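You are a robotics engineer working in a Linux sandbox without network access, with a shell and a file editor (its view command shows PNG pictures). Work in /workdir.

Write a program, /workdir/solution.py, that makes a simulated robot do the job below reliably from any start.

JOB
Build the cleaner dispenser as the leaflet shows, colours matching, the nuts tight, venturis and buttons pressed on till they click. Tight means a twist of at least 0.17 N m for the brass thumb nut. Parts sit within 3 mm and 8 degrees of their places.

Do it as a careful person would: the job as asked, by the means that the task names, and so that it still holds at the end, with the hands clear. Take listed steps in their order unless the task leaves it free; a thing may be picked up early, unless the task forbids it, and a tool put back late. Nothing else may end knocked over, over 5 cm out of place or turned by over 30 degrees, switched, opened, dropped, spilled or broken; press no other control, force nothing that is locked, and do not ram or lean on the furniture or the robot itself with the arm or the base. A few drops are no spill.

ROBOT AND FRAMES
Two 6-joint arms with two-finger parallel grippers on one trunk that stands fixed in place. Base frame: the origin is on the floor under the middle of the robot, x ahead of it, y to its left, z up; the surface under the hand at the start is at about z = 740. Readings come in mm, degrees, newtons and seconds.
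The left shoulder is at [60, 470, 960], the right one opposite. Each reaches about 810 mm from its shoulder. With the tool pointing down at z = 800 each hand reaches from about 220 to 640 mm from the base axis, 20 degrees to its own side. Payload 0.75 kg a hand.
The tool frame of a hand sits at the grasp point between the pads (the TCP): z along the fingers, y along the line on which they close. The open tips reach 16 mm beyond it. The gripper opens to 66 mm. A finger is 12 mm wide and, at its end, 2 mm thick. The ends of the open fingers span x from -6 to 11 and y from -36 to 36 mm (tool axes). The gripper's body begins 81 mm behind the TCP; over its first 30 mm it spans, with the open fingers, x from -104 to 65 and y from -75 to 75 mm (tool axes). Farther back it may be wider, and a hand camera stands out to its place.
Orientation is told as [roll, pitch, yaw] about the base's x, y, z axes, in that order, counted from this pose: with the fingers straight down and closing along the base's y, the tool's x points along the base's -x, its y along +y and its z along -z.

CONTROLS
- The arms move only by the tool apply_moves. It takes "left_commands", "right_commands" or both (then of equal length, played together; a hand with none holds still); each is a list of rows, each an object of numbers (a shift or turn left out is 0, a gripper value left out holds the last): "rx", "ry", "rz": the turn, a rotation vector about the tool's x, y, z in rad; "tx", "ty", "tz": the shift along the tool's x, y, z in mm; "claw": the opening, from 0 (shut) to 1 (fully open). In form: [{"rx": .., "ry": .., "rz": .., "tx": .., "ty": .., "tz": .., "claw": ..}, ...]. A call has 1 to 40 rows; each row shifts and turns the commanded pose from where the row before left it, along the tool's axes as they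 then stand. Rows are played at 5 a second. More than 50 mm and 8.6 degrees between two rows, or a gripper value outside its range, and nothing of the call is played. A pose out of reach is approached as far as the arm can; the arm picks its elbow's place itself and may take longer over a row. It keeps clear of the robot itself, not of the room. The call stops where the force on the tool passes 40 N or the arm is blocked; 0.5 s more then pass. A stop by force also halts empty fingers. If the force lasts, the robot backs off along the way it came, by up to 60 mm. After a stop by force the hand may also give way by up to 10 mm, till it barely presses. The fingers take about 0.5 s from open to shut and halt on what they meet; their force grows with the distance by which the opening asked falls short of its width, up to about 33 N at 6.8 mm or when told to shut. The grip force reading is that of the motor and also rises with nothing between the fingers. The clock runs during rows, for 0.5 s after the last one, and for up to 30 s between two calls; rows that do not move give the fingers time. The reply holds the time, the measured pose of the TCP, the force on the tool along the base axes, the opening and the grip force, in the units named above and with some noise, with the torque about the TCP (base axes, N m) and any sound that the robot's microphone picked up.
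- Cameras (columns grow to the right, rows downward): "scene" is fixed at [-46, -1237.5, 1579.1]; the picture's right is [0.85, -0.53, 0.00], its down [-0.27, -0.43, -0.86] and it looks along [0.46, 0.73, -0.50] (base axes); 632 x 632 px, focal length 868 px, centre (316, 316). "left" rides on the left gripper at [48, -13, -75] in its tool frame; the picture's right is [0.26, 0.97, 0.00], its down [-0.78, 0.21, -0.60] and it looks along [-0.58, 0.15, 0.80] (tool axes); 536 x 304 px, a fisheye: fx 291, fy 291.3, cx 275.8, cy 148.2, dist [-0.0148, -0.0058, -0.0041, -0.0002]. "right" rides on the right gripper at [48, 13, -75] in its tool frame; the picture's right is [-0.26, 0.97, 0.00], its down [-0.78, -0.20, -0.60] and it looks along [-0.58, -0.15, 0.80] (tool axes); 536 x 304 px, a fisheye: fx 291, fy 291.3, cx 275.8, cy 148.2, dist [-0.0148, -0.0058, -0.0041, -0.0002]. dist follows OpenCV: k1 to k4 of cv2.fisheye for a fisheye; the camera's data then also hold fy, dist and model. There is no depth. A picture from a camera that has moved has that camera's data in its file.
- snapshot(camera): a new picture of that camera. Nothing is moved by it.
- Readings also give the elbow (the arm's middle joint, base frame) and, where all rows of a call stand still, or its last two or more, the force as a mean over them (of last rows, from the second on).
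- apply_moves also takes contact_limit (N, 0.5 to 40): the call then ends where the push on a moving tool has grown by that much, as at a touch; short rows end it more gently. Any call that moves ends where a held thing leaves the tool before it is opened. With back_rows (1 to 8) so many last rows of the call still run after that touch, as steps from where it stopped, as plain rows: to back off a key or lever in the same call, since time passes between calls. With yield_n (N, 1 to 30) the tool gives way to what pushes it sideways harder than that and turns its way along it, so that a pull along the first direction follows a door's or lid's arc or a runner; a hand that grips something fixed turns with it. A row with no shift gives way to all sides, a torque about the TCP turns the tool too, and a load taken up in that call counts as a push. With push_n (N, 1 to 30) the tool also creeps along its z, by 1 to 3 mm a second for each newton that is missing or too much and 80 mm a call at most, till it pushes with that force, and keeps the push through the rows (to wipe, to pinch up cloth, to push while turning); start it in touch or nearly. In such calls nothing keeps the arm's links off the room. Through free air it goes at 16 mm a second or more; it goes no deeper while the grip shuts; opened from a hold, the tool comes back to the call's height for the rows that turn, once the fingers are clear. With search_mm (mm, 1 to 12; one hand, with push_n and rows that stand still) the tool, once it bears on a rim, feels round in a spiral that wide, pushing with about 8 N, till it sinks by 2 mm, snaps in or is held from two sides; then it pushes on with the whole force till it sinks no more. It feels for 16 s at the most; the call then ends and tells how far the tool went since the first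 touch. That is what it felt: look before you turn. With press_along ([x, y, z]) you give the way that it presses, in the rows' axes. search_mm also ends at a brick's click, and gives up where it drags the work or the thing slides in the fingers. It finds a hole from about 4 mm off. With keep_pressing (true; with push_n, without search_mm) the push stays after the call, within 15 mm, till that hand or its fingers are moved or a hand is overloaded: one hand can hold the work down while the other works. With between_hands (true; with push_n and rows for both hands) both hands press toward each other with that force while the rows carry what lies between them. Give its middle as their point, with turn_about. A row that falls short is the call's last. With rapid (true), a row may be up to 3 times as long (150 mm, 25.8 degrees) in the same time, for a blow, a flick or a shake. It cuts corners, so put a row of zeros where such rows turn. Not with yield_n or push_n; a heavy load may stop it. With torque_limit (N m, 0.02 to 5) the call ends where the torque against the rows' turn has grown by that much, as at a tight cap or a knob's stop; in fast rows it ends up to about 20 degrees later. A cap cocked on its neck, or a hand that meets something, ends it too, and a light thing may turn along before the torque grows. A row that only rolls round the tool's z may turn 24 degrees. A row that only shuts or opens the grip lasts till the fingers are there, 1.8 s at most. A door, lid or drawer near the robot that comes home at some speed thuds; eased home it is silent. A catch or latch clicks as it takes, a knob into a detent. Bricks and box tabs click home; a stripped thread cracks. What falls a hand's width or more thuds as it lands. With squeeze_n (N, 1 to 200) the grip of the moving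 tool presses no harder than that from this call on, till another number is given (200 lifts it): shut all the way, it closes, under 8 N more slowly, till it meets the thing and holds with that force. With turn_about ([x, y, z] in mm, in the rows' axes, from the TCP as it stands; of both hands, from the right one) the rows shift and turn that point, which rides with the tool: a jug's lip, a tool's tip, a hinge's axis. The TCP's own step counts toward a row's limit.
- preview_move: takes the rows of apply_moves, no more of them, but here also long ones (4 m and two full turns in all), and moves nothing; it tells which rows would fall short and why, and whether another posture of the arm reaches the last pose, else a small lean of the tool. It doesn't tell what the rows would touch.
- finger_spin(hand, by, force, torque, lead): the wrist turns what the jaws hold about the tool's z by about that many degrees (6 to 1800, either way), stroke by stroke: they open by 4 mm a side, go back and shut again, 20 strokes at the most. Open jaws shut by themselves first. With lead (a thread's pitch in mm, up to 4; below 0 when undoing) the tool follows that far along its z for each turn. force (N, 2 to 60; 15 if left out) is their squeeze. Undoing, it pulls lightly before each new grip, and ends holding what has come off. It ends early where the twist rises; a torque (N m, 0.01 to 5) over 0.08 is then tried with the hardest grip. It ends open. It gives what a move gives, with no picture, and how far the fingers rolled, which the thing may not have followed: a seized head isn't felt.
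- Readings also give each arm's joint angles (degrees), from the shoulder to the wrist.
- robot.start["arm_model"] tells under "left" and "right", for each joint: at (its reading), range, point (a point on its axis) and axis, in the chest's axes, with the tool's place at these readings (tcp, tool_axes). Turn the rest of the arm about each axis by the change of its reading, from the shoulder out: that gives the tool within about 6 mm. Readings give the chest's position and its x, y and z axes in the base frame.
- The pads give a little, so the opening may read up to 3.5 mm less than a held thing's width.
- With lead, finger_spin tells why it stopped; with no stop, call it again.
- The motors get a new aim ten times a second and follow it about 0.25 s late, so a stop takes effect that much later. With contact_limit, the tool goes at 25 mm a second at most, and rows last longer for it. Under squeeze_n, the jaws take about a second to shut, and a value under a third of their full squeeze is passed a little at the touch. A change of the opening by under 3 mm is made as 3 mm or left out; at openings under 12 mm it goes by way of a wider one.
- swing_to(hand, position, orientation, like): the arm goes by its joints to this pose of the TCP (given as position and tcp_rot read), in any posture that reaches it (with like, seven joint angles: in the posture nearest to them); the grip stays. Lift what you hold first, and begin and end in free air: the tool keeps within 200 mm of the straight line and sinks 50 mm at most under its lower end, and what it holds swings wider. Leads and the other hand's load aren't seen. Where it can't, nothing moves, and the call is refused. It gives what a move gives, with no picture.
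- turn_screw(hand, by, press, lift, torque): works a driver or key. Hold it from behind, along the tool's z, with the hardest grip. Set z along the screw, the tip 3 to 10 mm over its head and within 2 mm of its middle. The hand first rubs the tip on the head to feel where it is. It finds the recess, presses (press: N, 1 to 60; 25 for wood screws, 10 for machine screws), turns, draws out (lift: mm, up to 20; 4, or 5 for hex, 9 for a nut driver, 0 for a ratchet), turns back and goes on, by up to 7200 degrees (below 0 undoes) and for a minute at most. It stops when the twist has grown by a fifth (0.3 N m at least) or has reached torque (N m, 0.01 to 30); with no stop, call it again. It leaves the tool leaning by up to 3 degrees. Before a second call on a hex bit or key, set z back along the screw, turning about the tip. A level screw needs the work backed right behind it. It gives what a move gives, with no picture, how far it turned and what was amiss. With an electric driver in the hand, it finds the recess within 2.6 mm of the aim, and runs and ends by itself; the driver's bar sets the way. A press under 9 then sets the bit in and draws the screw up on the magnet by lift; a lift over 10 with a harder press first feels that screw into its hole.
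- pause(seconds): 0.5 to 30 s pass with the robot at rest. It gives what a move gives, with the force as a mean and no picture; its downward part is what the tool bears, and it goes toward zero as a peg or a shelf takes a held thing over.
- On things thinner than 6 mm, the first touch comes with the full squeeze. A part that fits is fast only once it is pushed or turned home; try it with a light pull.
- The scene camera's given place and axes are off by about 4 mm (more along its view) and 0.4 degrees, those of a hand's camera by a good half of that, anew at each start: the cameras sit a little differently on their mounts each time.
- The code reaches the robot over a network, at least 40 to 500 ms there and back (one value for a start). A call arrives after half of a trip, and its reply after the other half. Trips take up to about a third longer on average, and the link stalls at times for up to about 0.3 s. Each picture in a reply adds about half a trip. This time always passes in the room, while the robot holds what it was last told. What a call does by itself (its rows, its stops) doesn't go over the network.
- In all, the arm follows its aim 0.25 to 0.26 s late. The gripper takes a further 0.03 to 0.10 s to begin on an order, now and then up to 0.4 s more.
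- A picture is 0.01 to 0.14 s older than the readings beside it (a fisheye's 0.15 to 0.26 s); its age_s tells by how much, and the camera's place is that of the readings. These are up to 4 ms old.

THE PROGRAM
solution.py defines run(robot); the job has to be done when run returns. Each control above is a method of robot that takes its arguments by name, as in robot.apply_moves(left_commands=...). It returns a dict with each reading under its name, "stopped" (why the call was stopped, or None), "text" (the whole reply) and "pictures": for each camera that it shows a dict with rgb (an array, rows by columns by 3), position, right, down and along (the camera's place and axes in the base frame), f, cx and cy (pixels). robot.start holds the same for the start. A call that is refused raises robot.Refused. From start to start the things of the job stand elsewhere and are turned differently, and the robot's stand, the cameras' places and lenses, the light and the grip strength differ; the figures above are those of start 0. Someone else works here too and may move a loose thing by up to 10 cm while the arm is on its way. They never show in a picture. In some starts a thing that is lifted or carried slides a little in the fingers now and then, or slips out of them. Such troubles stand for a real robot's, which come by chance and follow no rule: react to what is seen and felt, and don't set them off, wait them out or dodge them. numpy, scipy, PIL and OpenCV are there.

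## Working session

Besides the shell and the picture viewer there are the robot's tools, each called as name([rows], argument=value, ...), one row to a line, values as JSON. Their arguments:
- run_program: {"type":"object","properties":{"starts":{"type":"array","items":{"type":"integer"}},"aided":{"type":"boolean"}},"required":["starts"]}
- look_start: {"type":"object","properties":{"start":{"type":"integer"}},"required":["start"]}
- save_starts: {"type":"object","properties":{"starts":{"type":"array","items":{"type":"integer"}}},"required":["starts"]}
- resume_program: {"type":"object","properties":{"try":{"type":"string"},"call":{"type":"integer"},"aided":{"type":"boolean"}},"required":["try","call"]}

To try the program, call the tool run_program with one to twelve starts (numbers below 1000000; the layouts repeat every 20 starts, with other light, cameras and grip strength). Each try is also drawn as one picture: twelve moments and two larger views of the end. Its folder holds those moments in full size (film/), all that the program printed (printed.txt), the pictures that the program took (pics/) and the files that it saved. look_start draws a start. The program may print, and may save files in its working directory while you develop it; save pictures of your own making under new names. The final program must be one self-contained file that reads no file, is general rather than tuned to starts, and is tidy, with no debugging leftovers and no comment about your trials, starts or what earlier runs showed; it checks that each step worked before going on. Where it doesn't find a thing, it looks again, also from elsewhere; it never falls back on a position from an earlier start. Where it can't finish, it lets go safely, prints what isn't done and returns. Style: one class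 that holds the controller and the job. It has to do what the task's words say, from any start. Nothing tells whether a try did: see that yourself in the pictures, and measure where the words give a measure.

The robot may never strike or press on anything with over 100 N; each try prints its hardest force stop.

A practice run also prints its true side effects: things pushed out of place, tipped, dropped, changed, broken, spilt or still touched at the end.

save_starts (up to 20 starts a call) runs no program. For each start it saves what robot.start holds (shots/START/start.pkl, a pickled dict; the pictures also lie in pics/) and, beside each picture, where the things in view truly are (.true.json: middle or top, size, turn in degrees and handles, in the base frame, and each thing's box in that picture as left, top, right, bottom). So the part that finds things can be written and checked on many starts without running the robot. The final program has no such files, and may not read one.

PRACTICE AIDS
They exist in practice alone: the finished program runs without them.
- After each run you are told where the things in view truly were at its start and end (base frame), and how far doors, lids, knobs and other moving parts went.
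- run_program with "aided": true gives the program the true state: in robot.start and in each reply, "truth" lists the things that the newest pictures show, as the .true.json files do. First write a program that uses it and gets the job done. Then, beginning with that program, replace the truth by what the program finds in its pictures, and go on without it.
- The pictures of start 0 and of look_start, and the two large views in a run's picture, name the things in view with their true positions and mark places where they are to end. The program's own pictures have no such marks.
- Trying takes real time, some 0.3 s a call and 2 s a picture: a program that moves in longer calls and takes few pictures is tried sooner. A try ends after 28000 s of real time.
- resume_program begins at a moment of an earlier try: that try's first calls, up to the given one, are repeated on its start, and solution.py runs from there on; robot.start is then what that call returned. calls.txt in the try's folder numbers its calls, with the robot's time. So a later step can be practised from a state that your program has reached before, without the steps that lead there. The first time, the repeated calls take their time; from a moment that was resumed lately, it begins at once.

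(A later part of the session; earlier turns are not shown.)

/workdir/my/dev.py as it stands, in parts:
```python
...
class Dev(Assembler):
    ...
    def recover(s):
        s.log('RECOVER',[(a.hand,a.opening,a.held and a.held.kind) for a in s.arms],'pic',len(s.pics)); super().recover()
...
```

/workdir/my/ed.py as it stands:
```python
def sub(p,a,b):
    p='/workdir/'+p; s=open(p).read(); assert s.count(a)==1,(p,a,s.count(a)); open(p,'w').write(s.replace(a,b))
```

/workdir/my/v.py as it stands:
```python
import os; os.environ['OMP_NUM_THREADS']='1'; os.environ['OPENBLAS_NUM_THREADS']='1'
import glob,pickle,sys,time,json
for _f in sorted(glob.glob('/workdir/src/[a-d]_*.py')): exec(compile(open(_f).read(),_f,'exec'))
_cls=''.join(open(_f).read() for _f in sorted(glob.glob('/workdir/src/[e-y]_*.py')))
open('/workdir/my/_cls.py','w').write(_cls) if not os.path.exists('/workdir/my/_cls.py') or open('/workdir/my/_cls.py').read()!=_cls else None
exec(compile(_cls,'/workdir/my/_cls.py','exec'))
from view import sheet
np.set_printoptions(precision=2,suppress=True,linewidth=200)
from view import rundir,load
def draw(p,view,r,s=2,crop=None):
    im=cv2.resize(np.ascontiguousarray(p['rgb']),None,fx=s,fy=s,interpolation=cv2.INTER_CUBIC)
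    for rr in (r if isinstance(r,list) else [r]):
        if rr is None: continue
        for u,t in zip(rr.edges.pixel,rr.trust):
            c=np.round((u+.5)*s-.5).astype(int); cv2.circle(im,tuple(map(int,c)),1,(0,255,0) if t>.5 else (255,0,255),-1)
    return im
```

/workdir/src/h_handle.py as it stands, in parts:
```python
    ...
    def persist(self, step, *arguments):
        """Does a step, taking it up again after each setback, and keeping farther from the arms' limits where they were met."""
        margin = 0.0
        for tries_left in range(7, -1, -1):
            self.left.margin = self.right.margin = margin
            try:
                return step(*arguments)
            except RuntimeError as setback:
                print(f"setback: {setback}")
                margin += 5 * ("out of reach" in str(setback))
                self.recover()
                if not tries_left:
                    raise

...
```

```bash
cd /workdir; cat src/k_nut.py src/l_build.py; cat my/whole.py my/dev.py my/drops.py my/build.py my/rep.py my/view.py
```

```text
    # ------------------------------------------------------------ tightening

    def around_nut(self, arm, nut, degrees, above=0.0):
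        """The tool at a nut, rolled clockwise. Only the wrist's joints have to move to keep the pads' middle on the nut."""
        wrist = carry(self.place_of(nut), (WRIST + FINGERTIP[2] + 3.5 + above) * UP)
        axes = leaning(bearing(arm, wrist), 0) @ about_z(degrees) @ turn([0, -PAD[0] / (WRIST + PAD[2]), 0])
        return pose(axes, wrist + WRIST * axes[:, 2])

    def roll_aim(self, arm, nut, degrees, above=0.0):
        tool = self.around_nut(arm, nut, degrees, above)
        return aim_for(arm, self.angles_for(arm, tool, upright_angles(arm, tool)), 0)

    def grip_nut(self, arm, nut, degrees):
        """Rolls the open fingers to an angle above a nut, looks how far it has got and grips it."""
        self.insist(self.swing(arm, self.roll_aim(arm, nut, degrees, 20)))
        self.loosen(self.chassis, [1, 1, 0, 0, 0, 0.4])
        self.loosen(nut, [0, 0, 1, 0, 0, 0])
        if not self.measure(self.look(arm), nut):
            raise RuntimeError("the nut is not to be seen on its stud")
        self.align(arm, self.around_nut(arm, nut, degrees), PAD, 1.6)
        self.relax(arm)
        self.set_fingers(arm, 0)
        if abs(arm.opening - NUT_WIDTH) > 2:
            raise RuntimeError("the fingers did not close on the nut")

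    def turn_nut(self, arm, nut, sweep, limit):
        """One stroke of the wrist, so many degrees to either side. Tells whether the twist has reached a limit (N m)."""
        self.grip_nut(arm, nut, -sweep)
        aims = [self.roll_aim(arm, nut, degrees) for degrees in np.linspace(-sweep, sweep, 41)[1:]]
        stopped = self.play_aims(arm, aims, rest=0, torque_limit=limit)
        reached = "torque" in (stopped or "") or arm.torque[2] > limit + WRIST_FRICTION
        self.relax(arm)
        self.set_fingers(arm, room_for(NUT_WIDTH))
        self.glide(arm, shift(0, 0, 20) @ self.tool(arm), step=15)
        self.insist(not reached and stopped)
        return reached

    def tighten(self, nut):
        """Runs a nut down in long strokes, and pulls it tight in slow ones."""
        arm = min(self.arms, key=lambda arm: strain(arm, self.around_nut(arm, nut, 0)))
        self.take_turn(arm)
        self.approach(arm, self.around_nut(arm, nut, 0, 25), PAD, room_for(NUT_WIDTH))
        self.check_chassis(self.look(arm))
        for stroke in range(12):
            bears = self.turn_nut(arm, nut, LONG_STROKE, SNUG) or stroke > 7
            tight = bears and any(self.turn_nut(arm, nut, SLOW_STROKE, twist) for twist in TIGHT)
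            if tight and nut.frame[2, 3] < SEATS["nut"][0] + 4:
                return
        raise RuntimeError("the nut does not get tight")

    # ------------------------------------------------------------ the job

    def build(self):
        steps = list(STEPS)
        try:
            self.persist(self.get_ready)
            self.persist(self.draw_chassis_near)
            for arm in self.arms:
                self.persist(self.calibrate, arm, CALIBRATION_VIEWS[1:3])
            while steps:
                self.persist(self.install, *steps[0])
                steps.pop(0)
            print("The dispenser is built.")
        except RuntimeError as failure:
            print(f"Stopped: {failure}. Not done:", ", ".join(f"{colour} {kind}" for kind, colour, _ in steps))
        for arm in self.arms:
            with suppress(RuntimeError):
                self.persist(self.retire, arm)

    def retire(self, arm):
        """Puts down what a hand still holds and takes it off the work."""
        if arm.held:
            self.lay_down(arm)
        self.park(arm)
import sys; sys.path.insert(0,'/workdir/my')
from dev import *
def run(robot):
    J=begin(robot); J.verbose=2
    guarded(J,J.build)
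"""dev harness: logging, checkpoints, truth comparison"""
from v import *
import traceback,copy
class Proxy:
    def __init__(s,robot,n=0): s._r=robot; s.n=n; s.start=robot.start; s.Refused=robot.Refused; s.truth={}; s.t=0
    def __getattr__(s,name):
        f=getattr(s._r,name)
        def g(**k):
            s.n+=1; r=f(**k); s.t=r.get('time',s.t)
            if name!='snapshot': s.last=r
            if r.get('truth'): s.truth=r['truth']
            return r
        return g
def r1(x): return np.round(np.asarray(x,float),1).tolist()
def ps(F): return r1(np.r_[F[:3,3],heading(F[:3,0]),angle_between(F[:3,2],UP)])
class Dev(Assembler):
    pics=None; verbose=1
    def log(s,*a): print(f'[{s.robot.n} {s.robot.t:.0f}s]',*a,flush=True)
    def call(s,control,**k):
        r=super().call(control,**k)
        odd=[l for l in r['text'].split('\n') if any(w in l.lower() for w in('snap ','click','sound','thud','crack','stopped','left the','reach','heard','sank','roll','twist'))]
        if odd or r['stopped']: s.log(control,'|',r['stopped'],'|',' / '.join(odd)[:400])
        if control=='snapshot': s._p=r['pictures'][k['camera']]
        return r
    def look(s,arm):
        v=super().look(arm); v.rec=dict(s._p,cam=arm.hand,tag=str(s.robot.n),C=s.camera(arm),mount=arm.mount,opening=arm.opening,balance=v.balance,angles=arm.angles,fits=[],things=[(t.kind,t.colour,s.place_of(t)) for t in s.known()]); v.rec['png']=cv2.imencode('.png',np.asarray(v.rec.pop('rgb')))[1]; s.pics.append(v.rec); return v
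    def measure(s,view,thing,*a):
        b=s.place_of(thing); bt=s.tool(view.arm); r=super().measure(view,thing,*a)
        if r: view.rec['fits'].append((r.edges.pixel,r.trust)); view.rec['C']=s.camera(view.arm)
        if s.verbose>1 and not(s._surveying and getattr(s,'_adopting',0)==0): 
            c=lambda T,F:carry(inverse(T)@F,thing.solid.middle)
            s.log('  see',len(s.pics)-1,thing.kind,thing.colour,None if r is None else (round(r.quality,2),round(r.support),round(r.surprise,1)),'d(tool)',r1(c(s.tool(view.arm),s.place_of(thing))-c(bt,b)))
        return r
    _surveying=False
    def survey(s,*a):
        s._surveying=True
        try: super().survey(*a)
        finally: s._surveying=False; s.log('  surveyed to pic',len(s.pics),'missing',[t.kind+' '+t.colour for t in s.things if t.frame is None])
    def adopt(s,*a):
        s._adopting=1
        try: super().adopt(*a)
        finally: s._adopting=0
    def pick(s,arm,thing,grasp):
        s.log('pick',arm.hand,thing.kind,thing.colour,ps(s.place_of(thing)),'tilt',grasp.tilt,'w',grasp.width,'cost',round(grasp.cost,1)); super().pick(arm,thing,grasp); s.log('  held',arm.opening,'pt',r1(carry(thing.frame,grasp.point)))
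    def drag_chassis(s,g,goal):
        s.log('drag',[round(angle_between(x[:3,2],-UP)) for _,x in g],ps(s.chassis.frame),'->',ps(goal)); super().drag_chassis(g,goal); s.log('  dragged',ps(s.chassis.frame))
    def play_together(s,aims):
        r=super().play_together(aims); s.log('    pulled',[(r1(carry(s.tool(a),PAD)),a.opening,s.robot.last[a.hand+'_contact_force']) for a in s.arms]); return r
    def rake(s,arm,t,pull,*a): s.log('rake',t.kind,ps(t.frame),r1(pull)); super().rake(arm,t,pull,*a); s.log('  raked',ps(t.frame))
    def lift_off(s,arm): s.verbose>2 and s.log('    lift from',r1(carry(s.tool(arm),FINGERTIP)),s.robot.last[arm.hand+'_contact_force']); super().lift_off(arm)
    def find_chassis(s,arm): super().find_chassis(arm); s.log('  found',ps(s.chassis.frame))
    def set_down(s,arm,place): s.log('set_down',ps(place)); t=arm.held; super().set_down(arm,place); s.log('  lies',t.frame is not None and ps(t.frame))
    _seat=None
    def rel(s,t):
        o=s.off_seat(t,s._seat); q=s._seat[:3,:3]
        return r1(np.r_[q@o[:3,3],np.degrees(q@pose_twist(o)[3:])])
    def over_seat(s,arm,seat,h):
        if s._seat is None or abs(s._seat[2,3]-seat[2,3])>.1 or np.linalg.norm((s._seat-seat)[:2,3])>3 or np.abs(s._seat-seat)[:3,:3].max()>.01: s._seat=seat
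        return super().over_seat(arm,seat,h)
    def settle(s,arm,goal,learning=0.0):
        a0=arm.angles; want=s.angles_for(arm,goal,a0); r=super().settle(arm,goal,learning); d=lambda x:np.degrees(x).round(2)
        if s.verbose>2: print('      trav',d(want-a0),'miss',d(arm.angles-want),'lag',d(arm.lag))
        if s.verbose>1: s.log('    settle miss',r1(-s.miss(arm,goal,PAD)),*(('rel',s.rel(arm.held)) if arm.held and s._seat is not None else ()))
        return r
    def swing(s,arm,aim,**k):
        r=super().swing(arm,aim,**k)
        if s._twisting: s._tz+=(arm.torque[2],)
        if s._pressing: s.log('    press',r1(s.tool(arm)[:3,3]-s._p0),s.robot.last[arm.hand+'_contact_force'])
        return r
    _pressing=False
    def press_home(s,arm):
        s._pressing=True; s._p0=s.tool(arm)[:3,3]
        try: return super().press_home(arm)
        finally: s._pressing=False
    def leave_seated(s,arm,seat):
        t=arm.held; s._seat=seat; s.log('  leaving',s.rel(t))
        try: super().leave_seated(arm,seat)
        finally: s.log('  left',t.kind,t.colour,t.frame is not None and s.rel(t)); s._seat=None
    def play_aims(s,arm,aims,**k):
        r=super().play_aims(arm,aims,**k)
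        if 'torque_limit' in k: s.log('    turned to',r1(np.degrees(arm.angles[5])),'lim',k['torque_limit'],'Tz',arm.torque[2],'open',arm.opening,'in tool',r1(carry(inverse(s.tool(arm))@s.place_of(s._nut),9*UP)),s.robot.last[arm.hand+'_contact_force'])
        return r
    _twisting=False; _tz=()
    def grip_nut(s,arm,nut,deg):
        s._nut=nut; super().grip_nut(arm,nut,deg); s._tz=(); s.log('    nut',r1(nut.frame[:3,3]),'chassis',ps(s.chassis.frame),'in tool',r1(carry(inverse(s.tool(arm))@s.place_of(nut),9*UP)))
    def persist(s,step,*a):
        name=step.__name__+''.join('_'+str(getattr(x,'hand',x)) for x in a if not isinstance(x,list))
        s.log('STEP',name); r=super().persist(step,*a); s.save(name); return r
    def seek(s,t):
        if t.frame is None: s.log('seek',t.kind,t.colour,t.last is not None and r1(t.last))
        super().seek(t)
    def lose(s,t):
        if t.frame is not None: s.log('  lose',t.kind,t.colour,ps(s.place_of(t)),'pic',len(s.pics)-1)
        super().lose(t)
    def feel_in(s,arm):
        b=s.rel(arm.held); super().feel_in(arm); s.log('    feel_in',b,'->',s.rel(arm.held))
    def recover(s):
        s.log('RECOVER',[(a.hand,a.opening,a.held and a.held.kind) for a in s.arms],'pic',len(s.pics)); super().recover()
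    def save(s,name):
        st={k:v for k,v in vars(s).items() if k not in('robot','pics','_p','_nut')}
        pickle.dump((s.robot.n,st),open(f'ck_{name}.pkl','wb')); s.log('CK',name,'pic',len(s.pics))
    def truth(s,*kinds):
        for t in s.robot.truth if isinstance(s.robot.truth,list) else []:
            if any(k in t['name'] for k in kinds): print('     T',t['name'],t['centre'],t.get('foot_top_z'),t.get('yaw'),t.get('tilt'))
def begin(robot,ck=None,cls=Dev):
    if ck is None: J=cls(Proxy(robot))
    else:
        n,st=pickle.load(open(rundir(ck[0])+f'/ck_{ck[1]}.pkl','rb')); J=cls.__new__(cls); J.__dict__.update(st); J.robot=Proxy(robot,n)
        for t in J.things: t.solid=make_solid(pieces_of('seated piston' if t.kind=='piston' and (t.fitted or getattr(t,'seated',0)) else t.kind,t.colour)); t.__dict__.setdefault('last',None); t.__dict__.setdefault('seated',t.fitted)
    J.pics=[]; return J
def guarded(J,f):
    t0=time.time(); out=sys.stdout; sys.stdout=open('log.txt','w')
    try: f()
    except Exception: traceback.print_exc(file=sys.stdout)
    J.log('real',round(time.time()-t0),'cpu',round(time.process_time()),'MB',__import__('resource').getrusage(0).ru_maxrss//1024)
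    sys.stdout.close(); sys.stdout=out; L=open('log.txt').read().split('\n'); print(sum(l.startswith('setback') for l in L),'setbacks;',*[l[:90] for l in L if l.startswith(('Stopped','The disp','Traceback'))])
    pickle.dump(dict(pics=J.pics,start=J.robot.start),open('dev.pkl','wb'))
"""dev: parts are let fall in mid-carry"""
from dev import *
class Dropper(Dev):
    _drop=None; rng=np.random.default_rng(0)
    def look(s,arm):
        v=super().look(arm); v.rec['truth']=s.robot.truth; v.rec['upset']=s.upset; return v
    def play_aims(s,arm,aims,rest=1,opening=None,**k):
        if s._drop is None or not arm.held or len(aims)<8: return super().play_aims(arm,aims,rest=rest,opening=opening,**k)
        n=int(3+s._drop*(len(aims)-4)); s._drop=None
        rows=rows_for(arm,aims[:n+2],0); rows[max(0,len(rows)-3)]['claw']=1.0
        s.call('apply_moves',**{arm.hand+'_commands':rows[:40]}); arm.aim=aims[:n+2][-1]
        s.log('DROP',arm.held.kind,arm.held.colour,f'{n}/{len(aims)}',r1(s.tool(arm)[:3,3]))
        Assembler.play_aims(s,arm,[],rest=4,opening=0)
        return 'the held thing left the tool'
import glob,sys
src=lambda p:[open(f).read() for f in sorted(glob.glob('/workdir/src/'+p))]
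text='"""Builds the cleaner dispenser with two arms, guided by the hand cameras."""\n\n'
text+='\n\n\n'.join(s.strip('\n') for s in src('[a-d]_*.py'))+'\n\n\n'
text+='\n\n'.join(s.strip('\n') for s in src('[e-y]_*.py'))+'\n\n\ndef run(robot):\n    Assembler(robot).build()\n'
compile(text,'solution','exec')
open(sys.argv[1] if len(sys.argv)>1 else '/workdir/solution.py','w').write(text); print(text.count('\n'),'lines')
"""replay a saved picture: restore J from a checkpoint and the picture's record"""
from dev import *
def restore(run,ck,k,D=None,held=None):
    D=D or load(run); p=D['pics'][k]
    J=begin(SimpleNamespace(start=D['start'],Refused=Exception),(run,ck)); J.pics=[]
    arm=J.left if p['cam']=='left' else J.right
    arm.angles=p['angles']; arm.opening=p['opening']; arm.mount=p['mount']; arm.balance=p['balance']
    J.call=lambda c,**kw:{'pictures':{arm.hand:p}}; J._p=p
    return J,arm,p
import sys,pickle,numpy as np,cv2
from PIL import Image
def sheet(ims,cols,scale=1,name='my/a.png',labels=None):
    ims=[cv2.resize(np.ascontiguousarray(i),None,fx=scale,fy=scale,interpolation=cv2.INTER_CUBIC) for i in ims]
    H=max(i.shape[0] for i in ims);W=max(i.shape[1] for i in ims)
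    rows=(len(ims)+cols-1)//cols; o=np.zeros((rows*H,cols*W,3),np.uint8)
    for k,i in enumerate(ims):
        if labels: cv2.putText(i,str(labels[k]),(4,14),0,.5,(255,255,0),1,cv2.LINE_AA)
        o[k//cols*H:k//cols*H+i.shape[0],k%cols*W:k%cols*W+i.shape[1]]=i
    Image.fromarray(o).save(name if name.startswith('/') else '/workdir/'+name)
import glob
def rundir(run):
    r,_,s=str(run).partition('.'); return glob.glob(f'/workdir/runs/{int(r):03d}_start{s or "*"}')[0]
def load(run):
    D=pickle.load(open(rundir(run)+'/dev.pkl','rb'))
    for p in D['pics']:
        if 'png' in p: p['rgb']=cv2.imdecode(p['png'],1)
    return D
if __name__=='__main__':
    # RUN "[idx]" cols scale [crop] [nofit]
    import glob
    D=load(sys.argv[1])['pics']
    ix=[i%len(D) for i in eval(sys.argv[2]) if i<len(D)]; s=float(sys.argv[4]); ims=[]
    for i in ix:
        im=cv2.resize(np.ascontiguousarray(D[i]['rgb']),None,fx=s,fy=s,interpolation=cv2.INTER_CUBIC)
        if 'nofit' not in sys.argv:
            for px,tr in D[i].get('fits',[]):
                for u,t in zip(px,tr): cv2.circle(im,tuple(map(int,np.round((u+.5)*s-.5))),0 if s<1.5 else 1,(0,255,0) if t>.5 else (255,0,255),-1)
        if 'crop' in sys.argv: im=im[:int(200*s),int(160*s):int(390*s)]
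        ims.append(im)
    sheet(ims,int(sys.argv[3]),1,labels=[f"{i} {D[i].get('tag','')}" for i in ix])
```

```bash
cd /workdir; cat my/ed.py; python3 - <<'E'
import sys; sys.path.insert(0,'my')
from ed import sub
sub('src/h_handle.py',"""            except RuntimeError as setback:
                print(f"setback: {setback}")""","""            except Exception as setback:
                print(f"setback: {setback}")""")
sub('src/l_build.py',"except RuntimeError as failure:","except Exception as failure:")
sub('src/l_build.py',"with suppress(RuntimeError):","with suppress(Exception):")
sub('my/dev.py',"""    def recover(s):
""","""    def recover(s):
        if sys.exc_info()[0] not in (None,RuntimeError): traceback.print_exc(file=sys.stdout)
""")
E
python3 my/build.py
```

```text
def sub(p,a,b):
    p='/workdir/'+p; s=open(p).read(); assert s.count(a)==1,(p,a,s.count(a)); open(p,'w').write(s.replace(a,b))
1979 lines
```

run_program(starts=[200,201,206,208])

```text
start 200: the program ran to its end; ended at 1824 s after 964 calls; force stops 0; side effects: none; picture: runs/054_start200/film.png
truly, at the start (base frame, mm): dispenser chassis middle [560.0, -93.0, 771.0], turned -79.0 degrees; red piston middle [632.0, 95.0, 770.0], turned 80.0 degrees; yellow metering tip middle [676.0, 148.0, 758.0], turned 89.0 degrees; return spring middle [371.0, -312.0, 751.0], turned 88.0 degrees; blue piston middle [520.0, 114.0, 770.0], turned 84.0 degrees; purple metering tip middle [678.0, 228.0, 758.0], turned 89.0 degrees; return spring middle [527.0, -299.0, 751.0], turned 90.0 degrees; green piston middle [581.0, 111.0, 770.0], turned 85.0 degrees; orange metering tip middle [677.0, 188.0, 758.0], turned 89.0 degrees; return spring middle [370.0, -356.0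, 751.0], turned 64.0 degrees; valve cover middle [679.0, -482.0, 747.0], turned -86.0 degrees; venturi middle [391.0, 62.0, 756.0], turned -94.0 degrees; red push button middle [415.0, -413.0, 749.0], turned 101.0 degrees; venturi middle [438.0, 118.0, 756.0], turned -96.0 degrees; blue push button middle [481.0, -300.0, 749.0], turned 74.0 degrees; venturi middle [475.0, 206.0, 756.0], turned -55.0 degrees
truly, at the end (base frame, mm): dispenser chassis middle [295.0, -10.0, 771.0], turned -92.0 degrees; red piston middle [343.0, 49.0, 790.0], turned 49.0 degrees; yellow metering tip middle [287.0, 51.0, 785.0], turned 12.0 degrees; return spring middle [337.0, -87.0, 797.0], turned 115.0 degrees; blue piston middle [340.0, -19.0, 790.0], turned 55.0 degrees; purple metering tip middle [284.0, -17.0, 785.0], turned 42.0 degrees; return spring middle [339.0, -19.0, 797.0], turned 132.0 degrees; green piston middle [337.0, -87.0, 790.0], turned 53.0 degrees; orange metering tip middle [281.0, -85.0, 785.0], turned 24.0 degrees; return spring middle [342.0, 49.0, 797.0], turned 107.0 degrees; valve cover middle [340.0, -19.0, 778.0], turned 88.0 degrees; venturi middle [277.0, -17.0, 764.0], turned -92.0 degrees; red push button middle [343.0, 49.0, 817.0], turned 143.0 degrees; venturi middle [280.0, 51.0, 764.0], turned -93.0 degrees; blue push button middle [340.0, -19.0, 817.0], turned 117.0 degrees; venturi middle [274.0, -85.0, 764.0], turned -92.0 degrees
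setback: the spring is not where it was
The dispenser is built.

start 201: the program ran to its end; ended at 1670 s after 975 calls; force stops 0; side effects: none; picture: runs/054_start201/film.png
truly, at the start (base frame, mm): dispenser chassis middle [553.0, 7.0, 771.0], turned -82.0 degrees; red piston middle [579.0, 262.0, 770.0], turned 108.0 degrees; yellow metering tip middle [675.0, 242.0, 758.0], turned 82.0 degrees; return spring middle [362.0, -127.0, 751.0], turned 126.0 degrees; blue piston middle [625.0, 341.0, 770.0], turned 87.0 degrees; purple metering tip middle [686.0, 321.0, 758.0], turned 82.0 degrees; return spring middle [407.0, -221.0, 751.0], turned 72.0 degrees; green piston middle [531.0, 212.0, 770.0], turned 94.0 degrees; orange metering tip middle [681.0, 282.0, 758.0], turned 82.0 degrees; return spring middle [514.0, -250.0, 751.0], turned 118.0 degrees; valve cover middle [669.0, -335.0, 747.0], turned -90.0 degrees; venturi middle [368.0, 140.0, 756.0], turned -84.0 degrees; red push button middle [545.0, -371.0, 749.0], turned 91.0 degrees; venturi middle [428.0, 199.0, 756.0], turned -94.0 degrees; blue push button middle [410.0, -171.0, 749.0], turned 115.0 degrees; venturi middle [402.0, 318.0, 756.0], turned -126.0 degrees
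truly, at the end (base frame, mm): dispenser chassis middle [285.0, -12.0, 771.0], turned -95.0 degrees; red piston middle [335.0, 45.0, 790.0], turned 59.0 degrees; yellow metering tip middle [279.0, 49.0, 785.0], turned 34.0 degrees; return spring middle [334.0, 45.0, 797.0], turned 137.0 degrees; blue piston middle [329.0, -23.0, 790.0], turned 38.0 degrees; purple metering tip middle [273.0, -19.0, 785.0], turned 17.0 degrees; return spring middle [324.0, -90.0, 797.0], turned 97.0 degrees; orange metering tip middle [268.0, -86.0, 785.0], turned 17.0 degrees; return spring middle [329.0, -23.0, 797.0], turned 143.0 degrees; valve cover middle [329.0, -23.0, 778.0], turned -95.0 degrees; venturi middle [261.0, -86.0, 764.0], turned -94.0 degrees; red push button middle [335.0, 45.0, 817.0], turned 133.0 degrees; venturi middle [267.0, -18.0, 764.0], turned -95.0 degrees; blue push button middle [329.0, -23.0, 817.0], turned 127.0 degrees; venturi middle [272.0, 50.0, 764.0], turned -94.0 degrees; green push button middle [324.0, -91.0, 817.0], turned 124.0 degrees
setback: the venturi is not where it was
The dispenser is built.

start 206: the program ran to its end; ended at 1538 s after 982 calls; force stops 0; side effects: none; picture: runs/054_start206/film.png
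truly, at the start (base frame, mm): dispenser chassis middle [544.0, -44.0, 771.0], turned -85.0 degrees; red piston middle [520.0, 175.0, 770.0], turned 81.0 degrees; yellow metering tip middle [670.0, 199.0, 758.0], turned 85.0 degrees; return spring middle [479.0, -269.0, 751.0], turned 83.0 degrees; blue piston middle [615.0, 355.0, 770.0], turned 112.0 degrees; purple metering tip middle [676.0, 279.0, 758.0], turned 85.0 degrees; return spring middle [430.0, -248.0, 751.0], turned 82.0 degrees; green piston middle [657.0, 138.0, 770.0], turned 88.0 degrees; orange metering tip middle [673.0, 239.0, 758.0], turned 85.0 degrees; return spring middle [379.0, -248.0, 751.0], turned 120.0 degrees; valve cover middle [667.0, -353.0, 747.0], turned -85.0 degrees; venturi middle [405.0, 175.0, 756.0], turned -58.0 degrees; red push button middle [527.0, -363.0, 749.0], turned 93.0 degrees; venturi middle [461.0, 239.0, 756.0], turned -92.0 degrees; blue push button middle [565.0, -251.0, 749.0], turned 96.0 degrees; venturi middle [449.0, 338.0, 756.0], turned -69.0 degrees
truly, at the end (base frame, mm): dispenser chassis middle [290.0, -7.0, 771.0], turned -91.0 degrees; red piston middle [337.0, 52.0, 790.0], turned 51.0 degrees; yellow metering tip middle [280.0, 52.0, 785.0], turned 40.0 degrees; return spring middle [333.0, -84.0, 797.0], turned 112.0 degrees; blue piston middle [335.0, -16.0, 790.0], turned 67.0 degrees; purple metering tip middle [279.0, -16.0, 785.0], turned 39.0 degrees; green piston middle [333.0, -84.0, 790.0], turned 57.0 degrees; orange metering tip middle [277.0, -83.0, 785.0], turned 25.0 degrees; valve cover middle [334.0, -15.0, 778.0], turned -92.0 degrees; venturi middle [270.0, -83.0, 764.0], turned -91.0 degrees; venturi middle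 [273.0, 53.0, 764.0], turned -91.0 degrees; blue push button middle [335.0, -16.0, 817.0], turned 139.0 degrees; venturi middle [272.0, -15.0, 764.0], turned -91.0 degrees; green push button middle [333.0, -84.0, 817.0], turned 138.0 degrees; brass thumb nut middle [332.0, -126.0, 793.0], turned 97.0 degrees; brass thumb nut middle [337.0, 94.0, 793.0], turned 101.0 degrees
setback: the button is not where it was
The dispenser is built.

start 208: the program ran to its end; ended at 1603 s after 984 calls; force stops 0; side effects: none; picture: runs/054_start208/film.png
truly, at the start (base frame, mm): dispenser chassis middle [563.0, -21.0, 771.0], turned -105.0 degrees; red piston middle [495.0, 185.0, 770.0], turned 128.0 degrees; yellow metering tip middle [682.0, 243.0, 758.0], turned 55.0 degrees; return spring middle [403.0, -150.0, 751.0], turned 104.0 degrees; blue piston middle [456.0, 311.0, 770.0], turned 75.0 degrees; purple metering tip middle [728.0, 308.0, 758.0], turned 55.0 degrees; return spring middle [472.0, -247.0, 751.0], turned 65.0 degrees; green piston middle [592.0, 191.0, 770.0], turned 125.0 degrees; orange metering tip middle [705.0, 275.0, 758.0], turned 55.0 degrees; return spring middle [386.0, -346.0, 751.0], turned 121.0 degrees; valve cover middle [659.0, -361.0, 747.0], turned -92.0 degrees; venturi middle [378.0, 159.0, 756.0], turned -92.0 degrees; red push button middle [513.0, -401.0, 749.0], turned 115.0 degrees; venturi middle [500.0, 233.0, 756.0], turned -90.0 degrees; blue push button middle [537.0, -219.0, 749.0], turned 61.0 degrees; venturi middle [554.0, 369.0, 756.0], turned -76.0 degrees
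truly, at the end (base frame, mm): dispenser chassis middle [298.0, -10.0, 771.0], turned -93.0 degrees; red piston middle [347.0, 48.0, 790.0], turned 110.0 degrees; yellow metering tip middle [291.0, 51.0, 785.0], turned 21.0 degrees; return spring middle [339.0, -87.0, 797.0], turned 116.0 degrees; blue piston middle [343.0, -20.0, 790.0], turned 24.0 degrees; purple metering tip middle [287.0, -17.0, 785.0], turned 6.0 degrees; return spring middle [347.0, 48.0, 797.0], turned 92.0 degrees; green piston middle [339.0, -87.0, 790.0], turned 93.0 degrees; orange metering tip middle [283.0, -85.0, 785.0], turned 7.0 degrees; return spring middle [343.0, -20.0, 797.0], turned 162.0 degrees; valve cover middle [343.0, -20.0, 778.0], turned -93.0 degrees; venturi middle [281.0, -16.0, 764.0], turned -94.0 degrees; red push button middle [347.0, 48.0, 817.0], turned 157.0 degrees; venturi middle [277.0, -84.0, 764.0], turned -93.0 degrees; blue push button middle [343.0, -20.0, 817.0], turned 88.0 degrees; venturi middle [284.0, 51.0, 764.0], turned -93.0 degrees
The dispenser is built.
```

View /workdir/runs/054_start206/film.png

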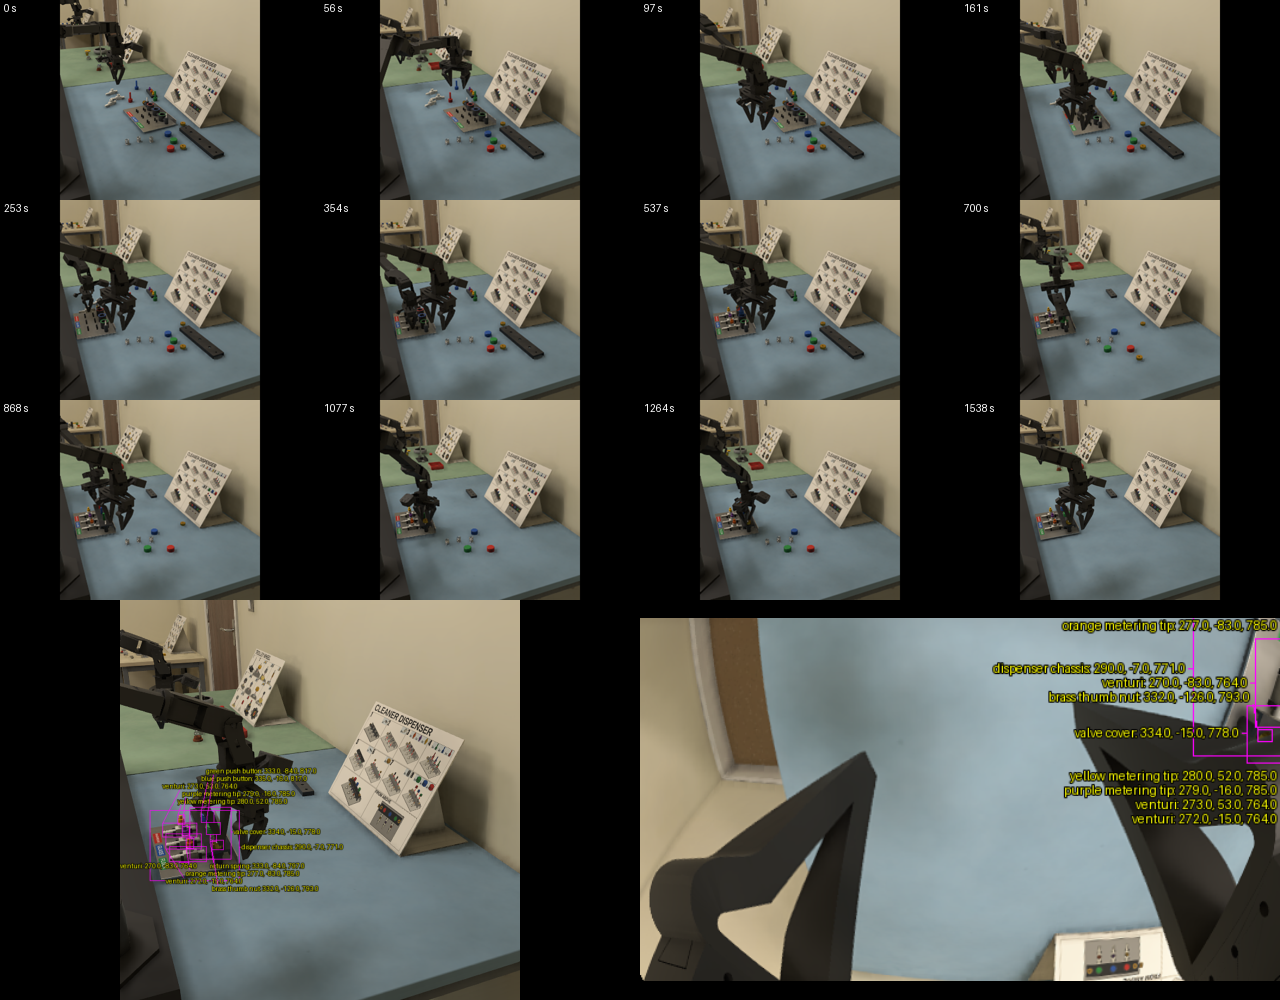

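```bash
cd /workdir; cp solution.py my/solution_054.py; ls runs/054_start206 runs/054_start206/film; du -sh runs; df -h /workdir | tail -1
```

```text
runs/054_start206:
calls.txt
film
film.png
pics
printed.txt
solution.py

runs/054_start206/film:
00_0s.png
01_56s.png
02_97s.png
03_161s.png
04_253s.png
05_354s.png
06_537s.png
07_700s.png
08_868s.png
09_1077s.png
10_1264s.png
11_1538s.png
3.1G	runs
/dev/vda        252G  4.7G   77G   6% /
```

```bash
cd /workdir; cat runs/053_start102/solution.py; grep -h -E "LIES" runs/053_start*/log.txt | cut -c1-130
```

```text
import sys; sys.path.insert(0,'/workdir/my')
from drops import *
def run(robot):
    J=begin(robot,cls=Dropper); J.verbose=1; rng=np.random.default_rng(int(robot.start['left_position'][0]*10))
    def f():
        J.persist(J.get_ready); J.persist(J.draw_chassis_near)
        done=[]
        for kind,colour,x in STEPS:
            if kind=='cover': continue
            parts=[t for t in J.known() if (t.kind,t.colour)==(kind,colour) and t.holder is None]
            if not parts: continue
            seat=shift(x,VENTURI_ROW,29) if kind=='tip' else J.seat_for(kind,x); arm=J.arm_for(parts[0])
            try:
                J.spot_parts=lambda *a:None
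                J.fetch(arm,parts[:1],seat); J._drop=rng.uniform(0,.9); J.offer(arm,seat)
            except RuntimeError as e: J.log('..',e); J.recover()
            if arm.held: J.set_fingers(arm,66); J.lose(arm.held); arm.held=None
        J.upset=False; found={}
        def note():
            for t in J.robot.truth or []:
                if any(k in t['name'] for k in TUMBLED): found[t['name'],tuple(np.round(np.array(t['centre'])/4))]=t
        for arm in J.arms:
            J.take_turn(arm)
            for p,a in list(J.survey_spots(arm))[:11]:
                J.look_at(arm,p,280,*a); J.pics[-1]['why']='survey'; note()
        seen=[]
        for t in sorted(found.values(),key=lambda t:-t['centre'][1]):
            c=np.array(t['centre'],float)
            if any(np.linalg.norm(c-o)<6 for o in seen): continue
            seen.append(c); J.log('LIES',t['name'],t['centre'],t.get('tilt'),t.get('yaw'),'chassis',r1(carry(inverse(J.chassis.frame),c)))
            if c[2]<730 or c[0]<185: continue
            arm=J.arms[bool(c[1]<0)]; J.take_turn(arm)
            for d,a in ((230,(0,0,0)),(190,(20,0,0)),(190,(20,40*arm.side,0))):
                try: J.look_at(arm,c,d,*a); J.pics[-1]['why']=t
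                except RuntimeError as e: J.log('..',e)
        for a in J.arms: J.take_turn(a)
    guarded(J,f)
[353 626s] LIES venturi [385.0, 241.0, 750.0] 90 -25.0 chassis [-252.5, 97.9, 10.0]
[360 640s] LIES venturi [421.0, 204.0, 756.0] 0 -61.0 chassis [-215.3, 133.7, 16.0]
[366 651s] LIES purple metering tip [582.0, 195.0, 748.0] 90 -140.0 chassis [-205.5, 294.6, 8.0]
[372 663s] LIES green piston [536.0, 181.0, 770.0] 0 73.0 chassis [-191.7, 248.6, 30.0]
[378 674s] LIES venturi [317.0, 171.0, 756.0] 0 -120.0 chassis [-182.8, 29.5, 16.0]
[384 685s] LIES yellow metering tip [566.0, 100.0, 748.0] 90 157.0 chassis [-110.6, 278.2, 8.0]
[390 697s] LIES blue piston [474.0, 80.0, 750.0] 100 23.0 chassis [-91.0, 186.1, 10.0]
[396 709s] LIES red piston [670.0, 74.0, 752.0] 90 40.0 chassis [-84.1, 382.0, 12.0]
[402 721s] LIES orange metering tip [306.0, -15.0, 760.0] 127 117.0 chassis [3.2, 17.6, 20.0]
[409 738s] LIES return spring [329.0, -187.0, 748.0] 90 153.0 chassis [175.3, 39.8, 8.0]
[415 749s] LIES return spring [539.0, -191.0, 751.0] 0 102.0 chassis [180.3, 249.8, 11.0]
[421 760s] LIES return spring [570.0, -206.0, 748.0] 90 142.0 chassis [195.4, 280.7, 8.0]
[427 772s] LIES blue push button [599.0, -231.0, 749.0] 0 84.0 chassis [220.6, 309.6, 9.0]
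[433 784s] LIES red push button [526.0, -405.0, 749.0] 0 90.0 chassis [394.2, 235.7, 9.0]
[390 660s] LIES venturi [409.0, 332.0, 750.0] 90 103.0 chassis [-345.5, 119.5, 10.0]
[397 673s] LIES purple metering tip [599.0, 274.0, 748.0] 90 -51.0 chassis [-290.3, 310.4, 8.0]
[403 684s] LIES green piston [623.0, 222.0, 770.0] 0 69.0 chassis [-238.6, 335.1, 30.0]
[409 695s] LIES venturi [457.0, 204.0, 756.0] 0 -70.0 chassis [-218.2, 169.4, 16.0]
[415 706s] LIES red piston [565.0, 193.0, 750.0] 100 -147.0 chassis [-208.8, 277.6, 10.0]
[421 717s] LIES blue piston [485.0, 110.0, 750.0] 100 15.0 chassis [-124.6, 198.8, 10.0]
[427 728s] LIES venturi [279.0, 78.0, 764.0] 0 -82.0 chassis [-89.6, -6.7, 24.0]
[433 738s] LIES yellow metering tip [438.0, 71.0, 748.0] 90 -16.0 chassis [-84.9, 152.4, 8.0]
[439 749s] LIES orange metering tip [419.0, 17.0, 748.0] 90 -16.0 chassis [-30.6, 134.2, 8.0]
[445 760s] LIES red push button [359.0, -25.0, 778.0] 47 101.0 chassis [12.2, 74.8, 38.0]
[452 776s] LIES return spring [395.0, -182.0, 748.0] 90 74.0 chassis [168.7, 113.1, 8.0]
[458 787s] LIES return spring [360.0, -231.0, 748.0] 90 -153.0 chassis [218.2, 78.8, 8.0]
[464 798s] LIES blue push button [574.0, -247.0, 749.0] 0 71.0 chassis [231.0, 293.1, 9.0]
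[470 809s] LIES return spring [436.0, -281.0, 748.0] 90 -45.0 chassis [267.1, 155.6, 8.0]
[378 618s] LIES purple metering tip [691.0, 329.0, 758.0] 0 87.0 chassis [-348.9, 395.3, 18.0]
[385 632s] LIES orange metering tip [687.0, 290.0, 758.0] 0 82.0 chassis [-309.9, 391.9, 18.0]
[391 643s] LIES venturi [403.0, 254.0, 750.0] 90 17.0 chassis [-269.4, 108.6, 10.0]
[397 654s] LIES yellow metering tip [680.0, 233.0, 761.0] 91 -176.0 chassis [-252.8, 385.9, 21.0]
[403 665s] LIES red piston [495.0, 111.0, 752.0] 90 35.0 chassis [-127.8, 202.8, 12.0]
[409 676s] LIES venturi [334.0, 76.0, 791.0] 59 -106.0 chassis [-90.3, 42.4, 51.0]
[415 686s] LIES blue piston [462.0, 53.0, 750.0] 100 38.0 chassis [-69.3, 170.7, 10.0]
[421 696s] LIES venturi [344.0, 14.0, 781.0] 12 -109.0 chassis [-28.5, 53.4, 41.0]
[427 706s] LIES return spring [434.0, -51.0, 748.0] 90 12.0 chassis [35.1, 144.4, 8.0]
[434 722s] LIES green piston [412.0, -83.0, 752.0] 90 9.0 chassis [67.5, 122.9, 12.0]
[440 733s] LIES return spring [392.0, -113.0, 748.0] 90 -59.0 chassis [97.8, 103.4, 8.0]
[446 743s] LIES return spring [352.0, -182.0, 751.0] 0 108.0 chassis [167.4, 64.5, 11.0]
[452 754s] LIES red push button [508.0, -203.0, 749.0] 180 -149.0 chassis [185.9, 220.8, 9.0]
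[458 765s] LIES blue push button [406.0, -281.0, 749.0] 0 103.0 chassis [265.5, 120.0, 9.0]
[346 595s] LIES blue piston [462.0, 292.0, 770.0] 0 110.0 chassis [-308.7, 168.9, 30.0]
[353 609s] LIES red piston [554.0, 266.0, 752.0] 90 105.0 chassis [-284.0, 261.2, 12.0]
[359 620s] LIES venturi [431.0, 255.0, 750.0] 90 66.0 chassis [-271.3, 138.4, 10.0]
[365 631s] LIES yellow metering tip [713.0, 215.0, 748.0] 90 -9.0 chassis [-235.1, 420.9, 8.0]
[371 643s] LIES purple metering tip [523.0, 170.0, 748.0] 90 139.0 chassis [-187.5, 231.5, 8.0]
[377 654s] LIES venturi [394.0, 145.0, 756.0] 0 -80.0 chassis [-160.8, 102.9, 16.0]
[383 665s] LIES venturi [418.0, 48.0, 750.0] 90 70.0 chassis [-64.1, 128.2, 10.0]
[389 677s] LIES orange metering tip [467.0, 43.0, 748.0] 90 -12.0 chassis [-59.8, 177.2, 8.0]
[395 688s] LIES green piston [495.0, -50.0, 752.0] 90 12.0 chassis [32.8, 206.5, 12.0]
[402 704s] LIES return spring [359.0, -63.0, 759.0] 180 -18.0 chassis [47.6, 70.7, 19.0]
[408 715s] LIES brass thumb nut [476.0, -66.0, 753.0] 90 162.0 chassis [49.1, 187.7, 13.0]
[414 726s] LIES blue push button [390.0, -76.0, 756.0] 90 -167.0 chassis [60.2, 101.9, 16.0]
[420 738s] LIES red push button [452.0, -158.0, 749.0] 0 69.0 chassis [141.4, 164.9, 9.0]
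[426 748s] LIES return spring [390.0, -166.0, 748.0] 90 18.0 chassis [150.2, 103.1, 8.0]
[432 760s] LIES green push button [357.0, -230.0, 749.0] 0 69.0 chassis [214.7, 70.9, 9.0]
[438 770s] LIES return spring [400.0, -261.0, 748.0] 90 -32.0 chassis [245.1, 114.3, 8.0]
```

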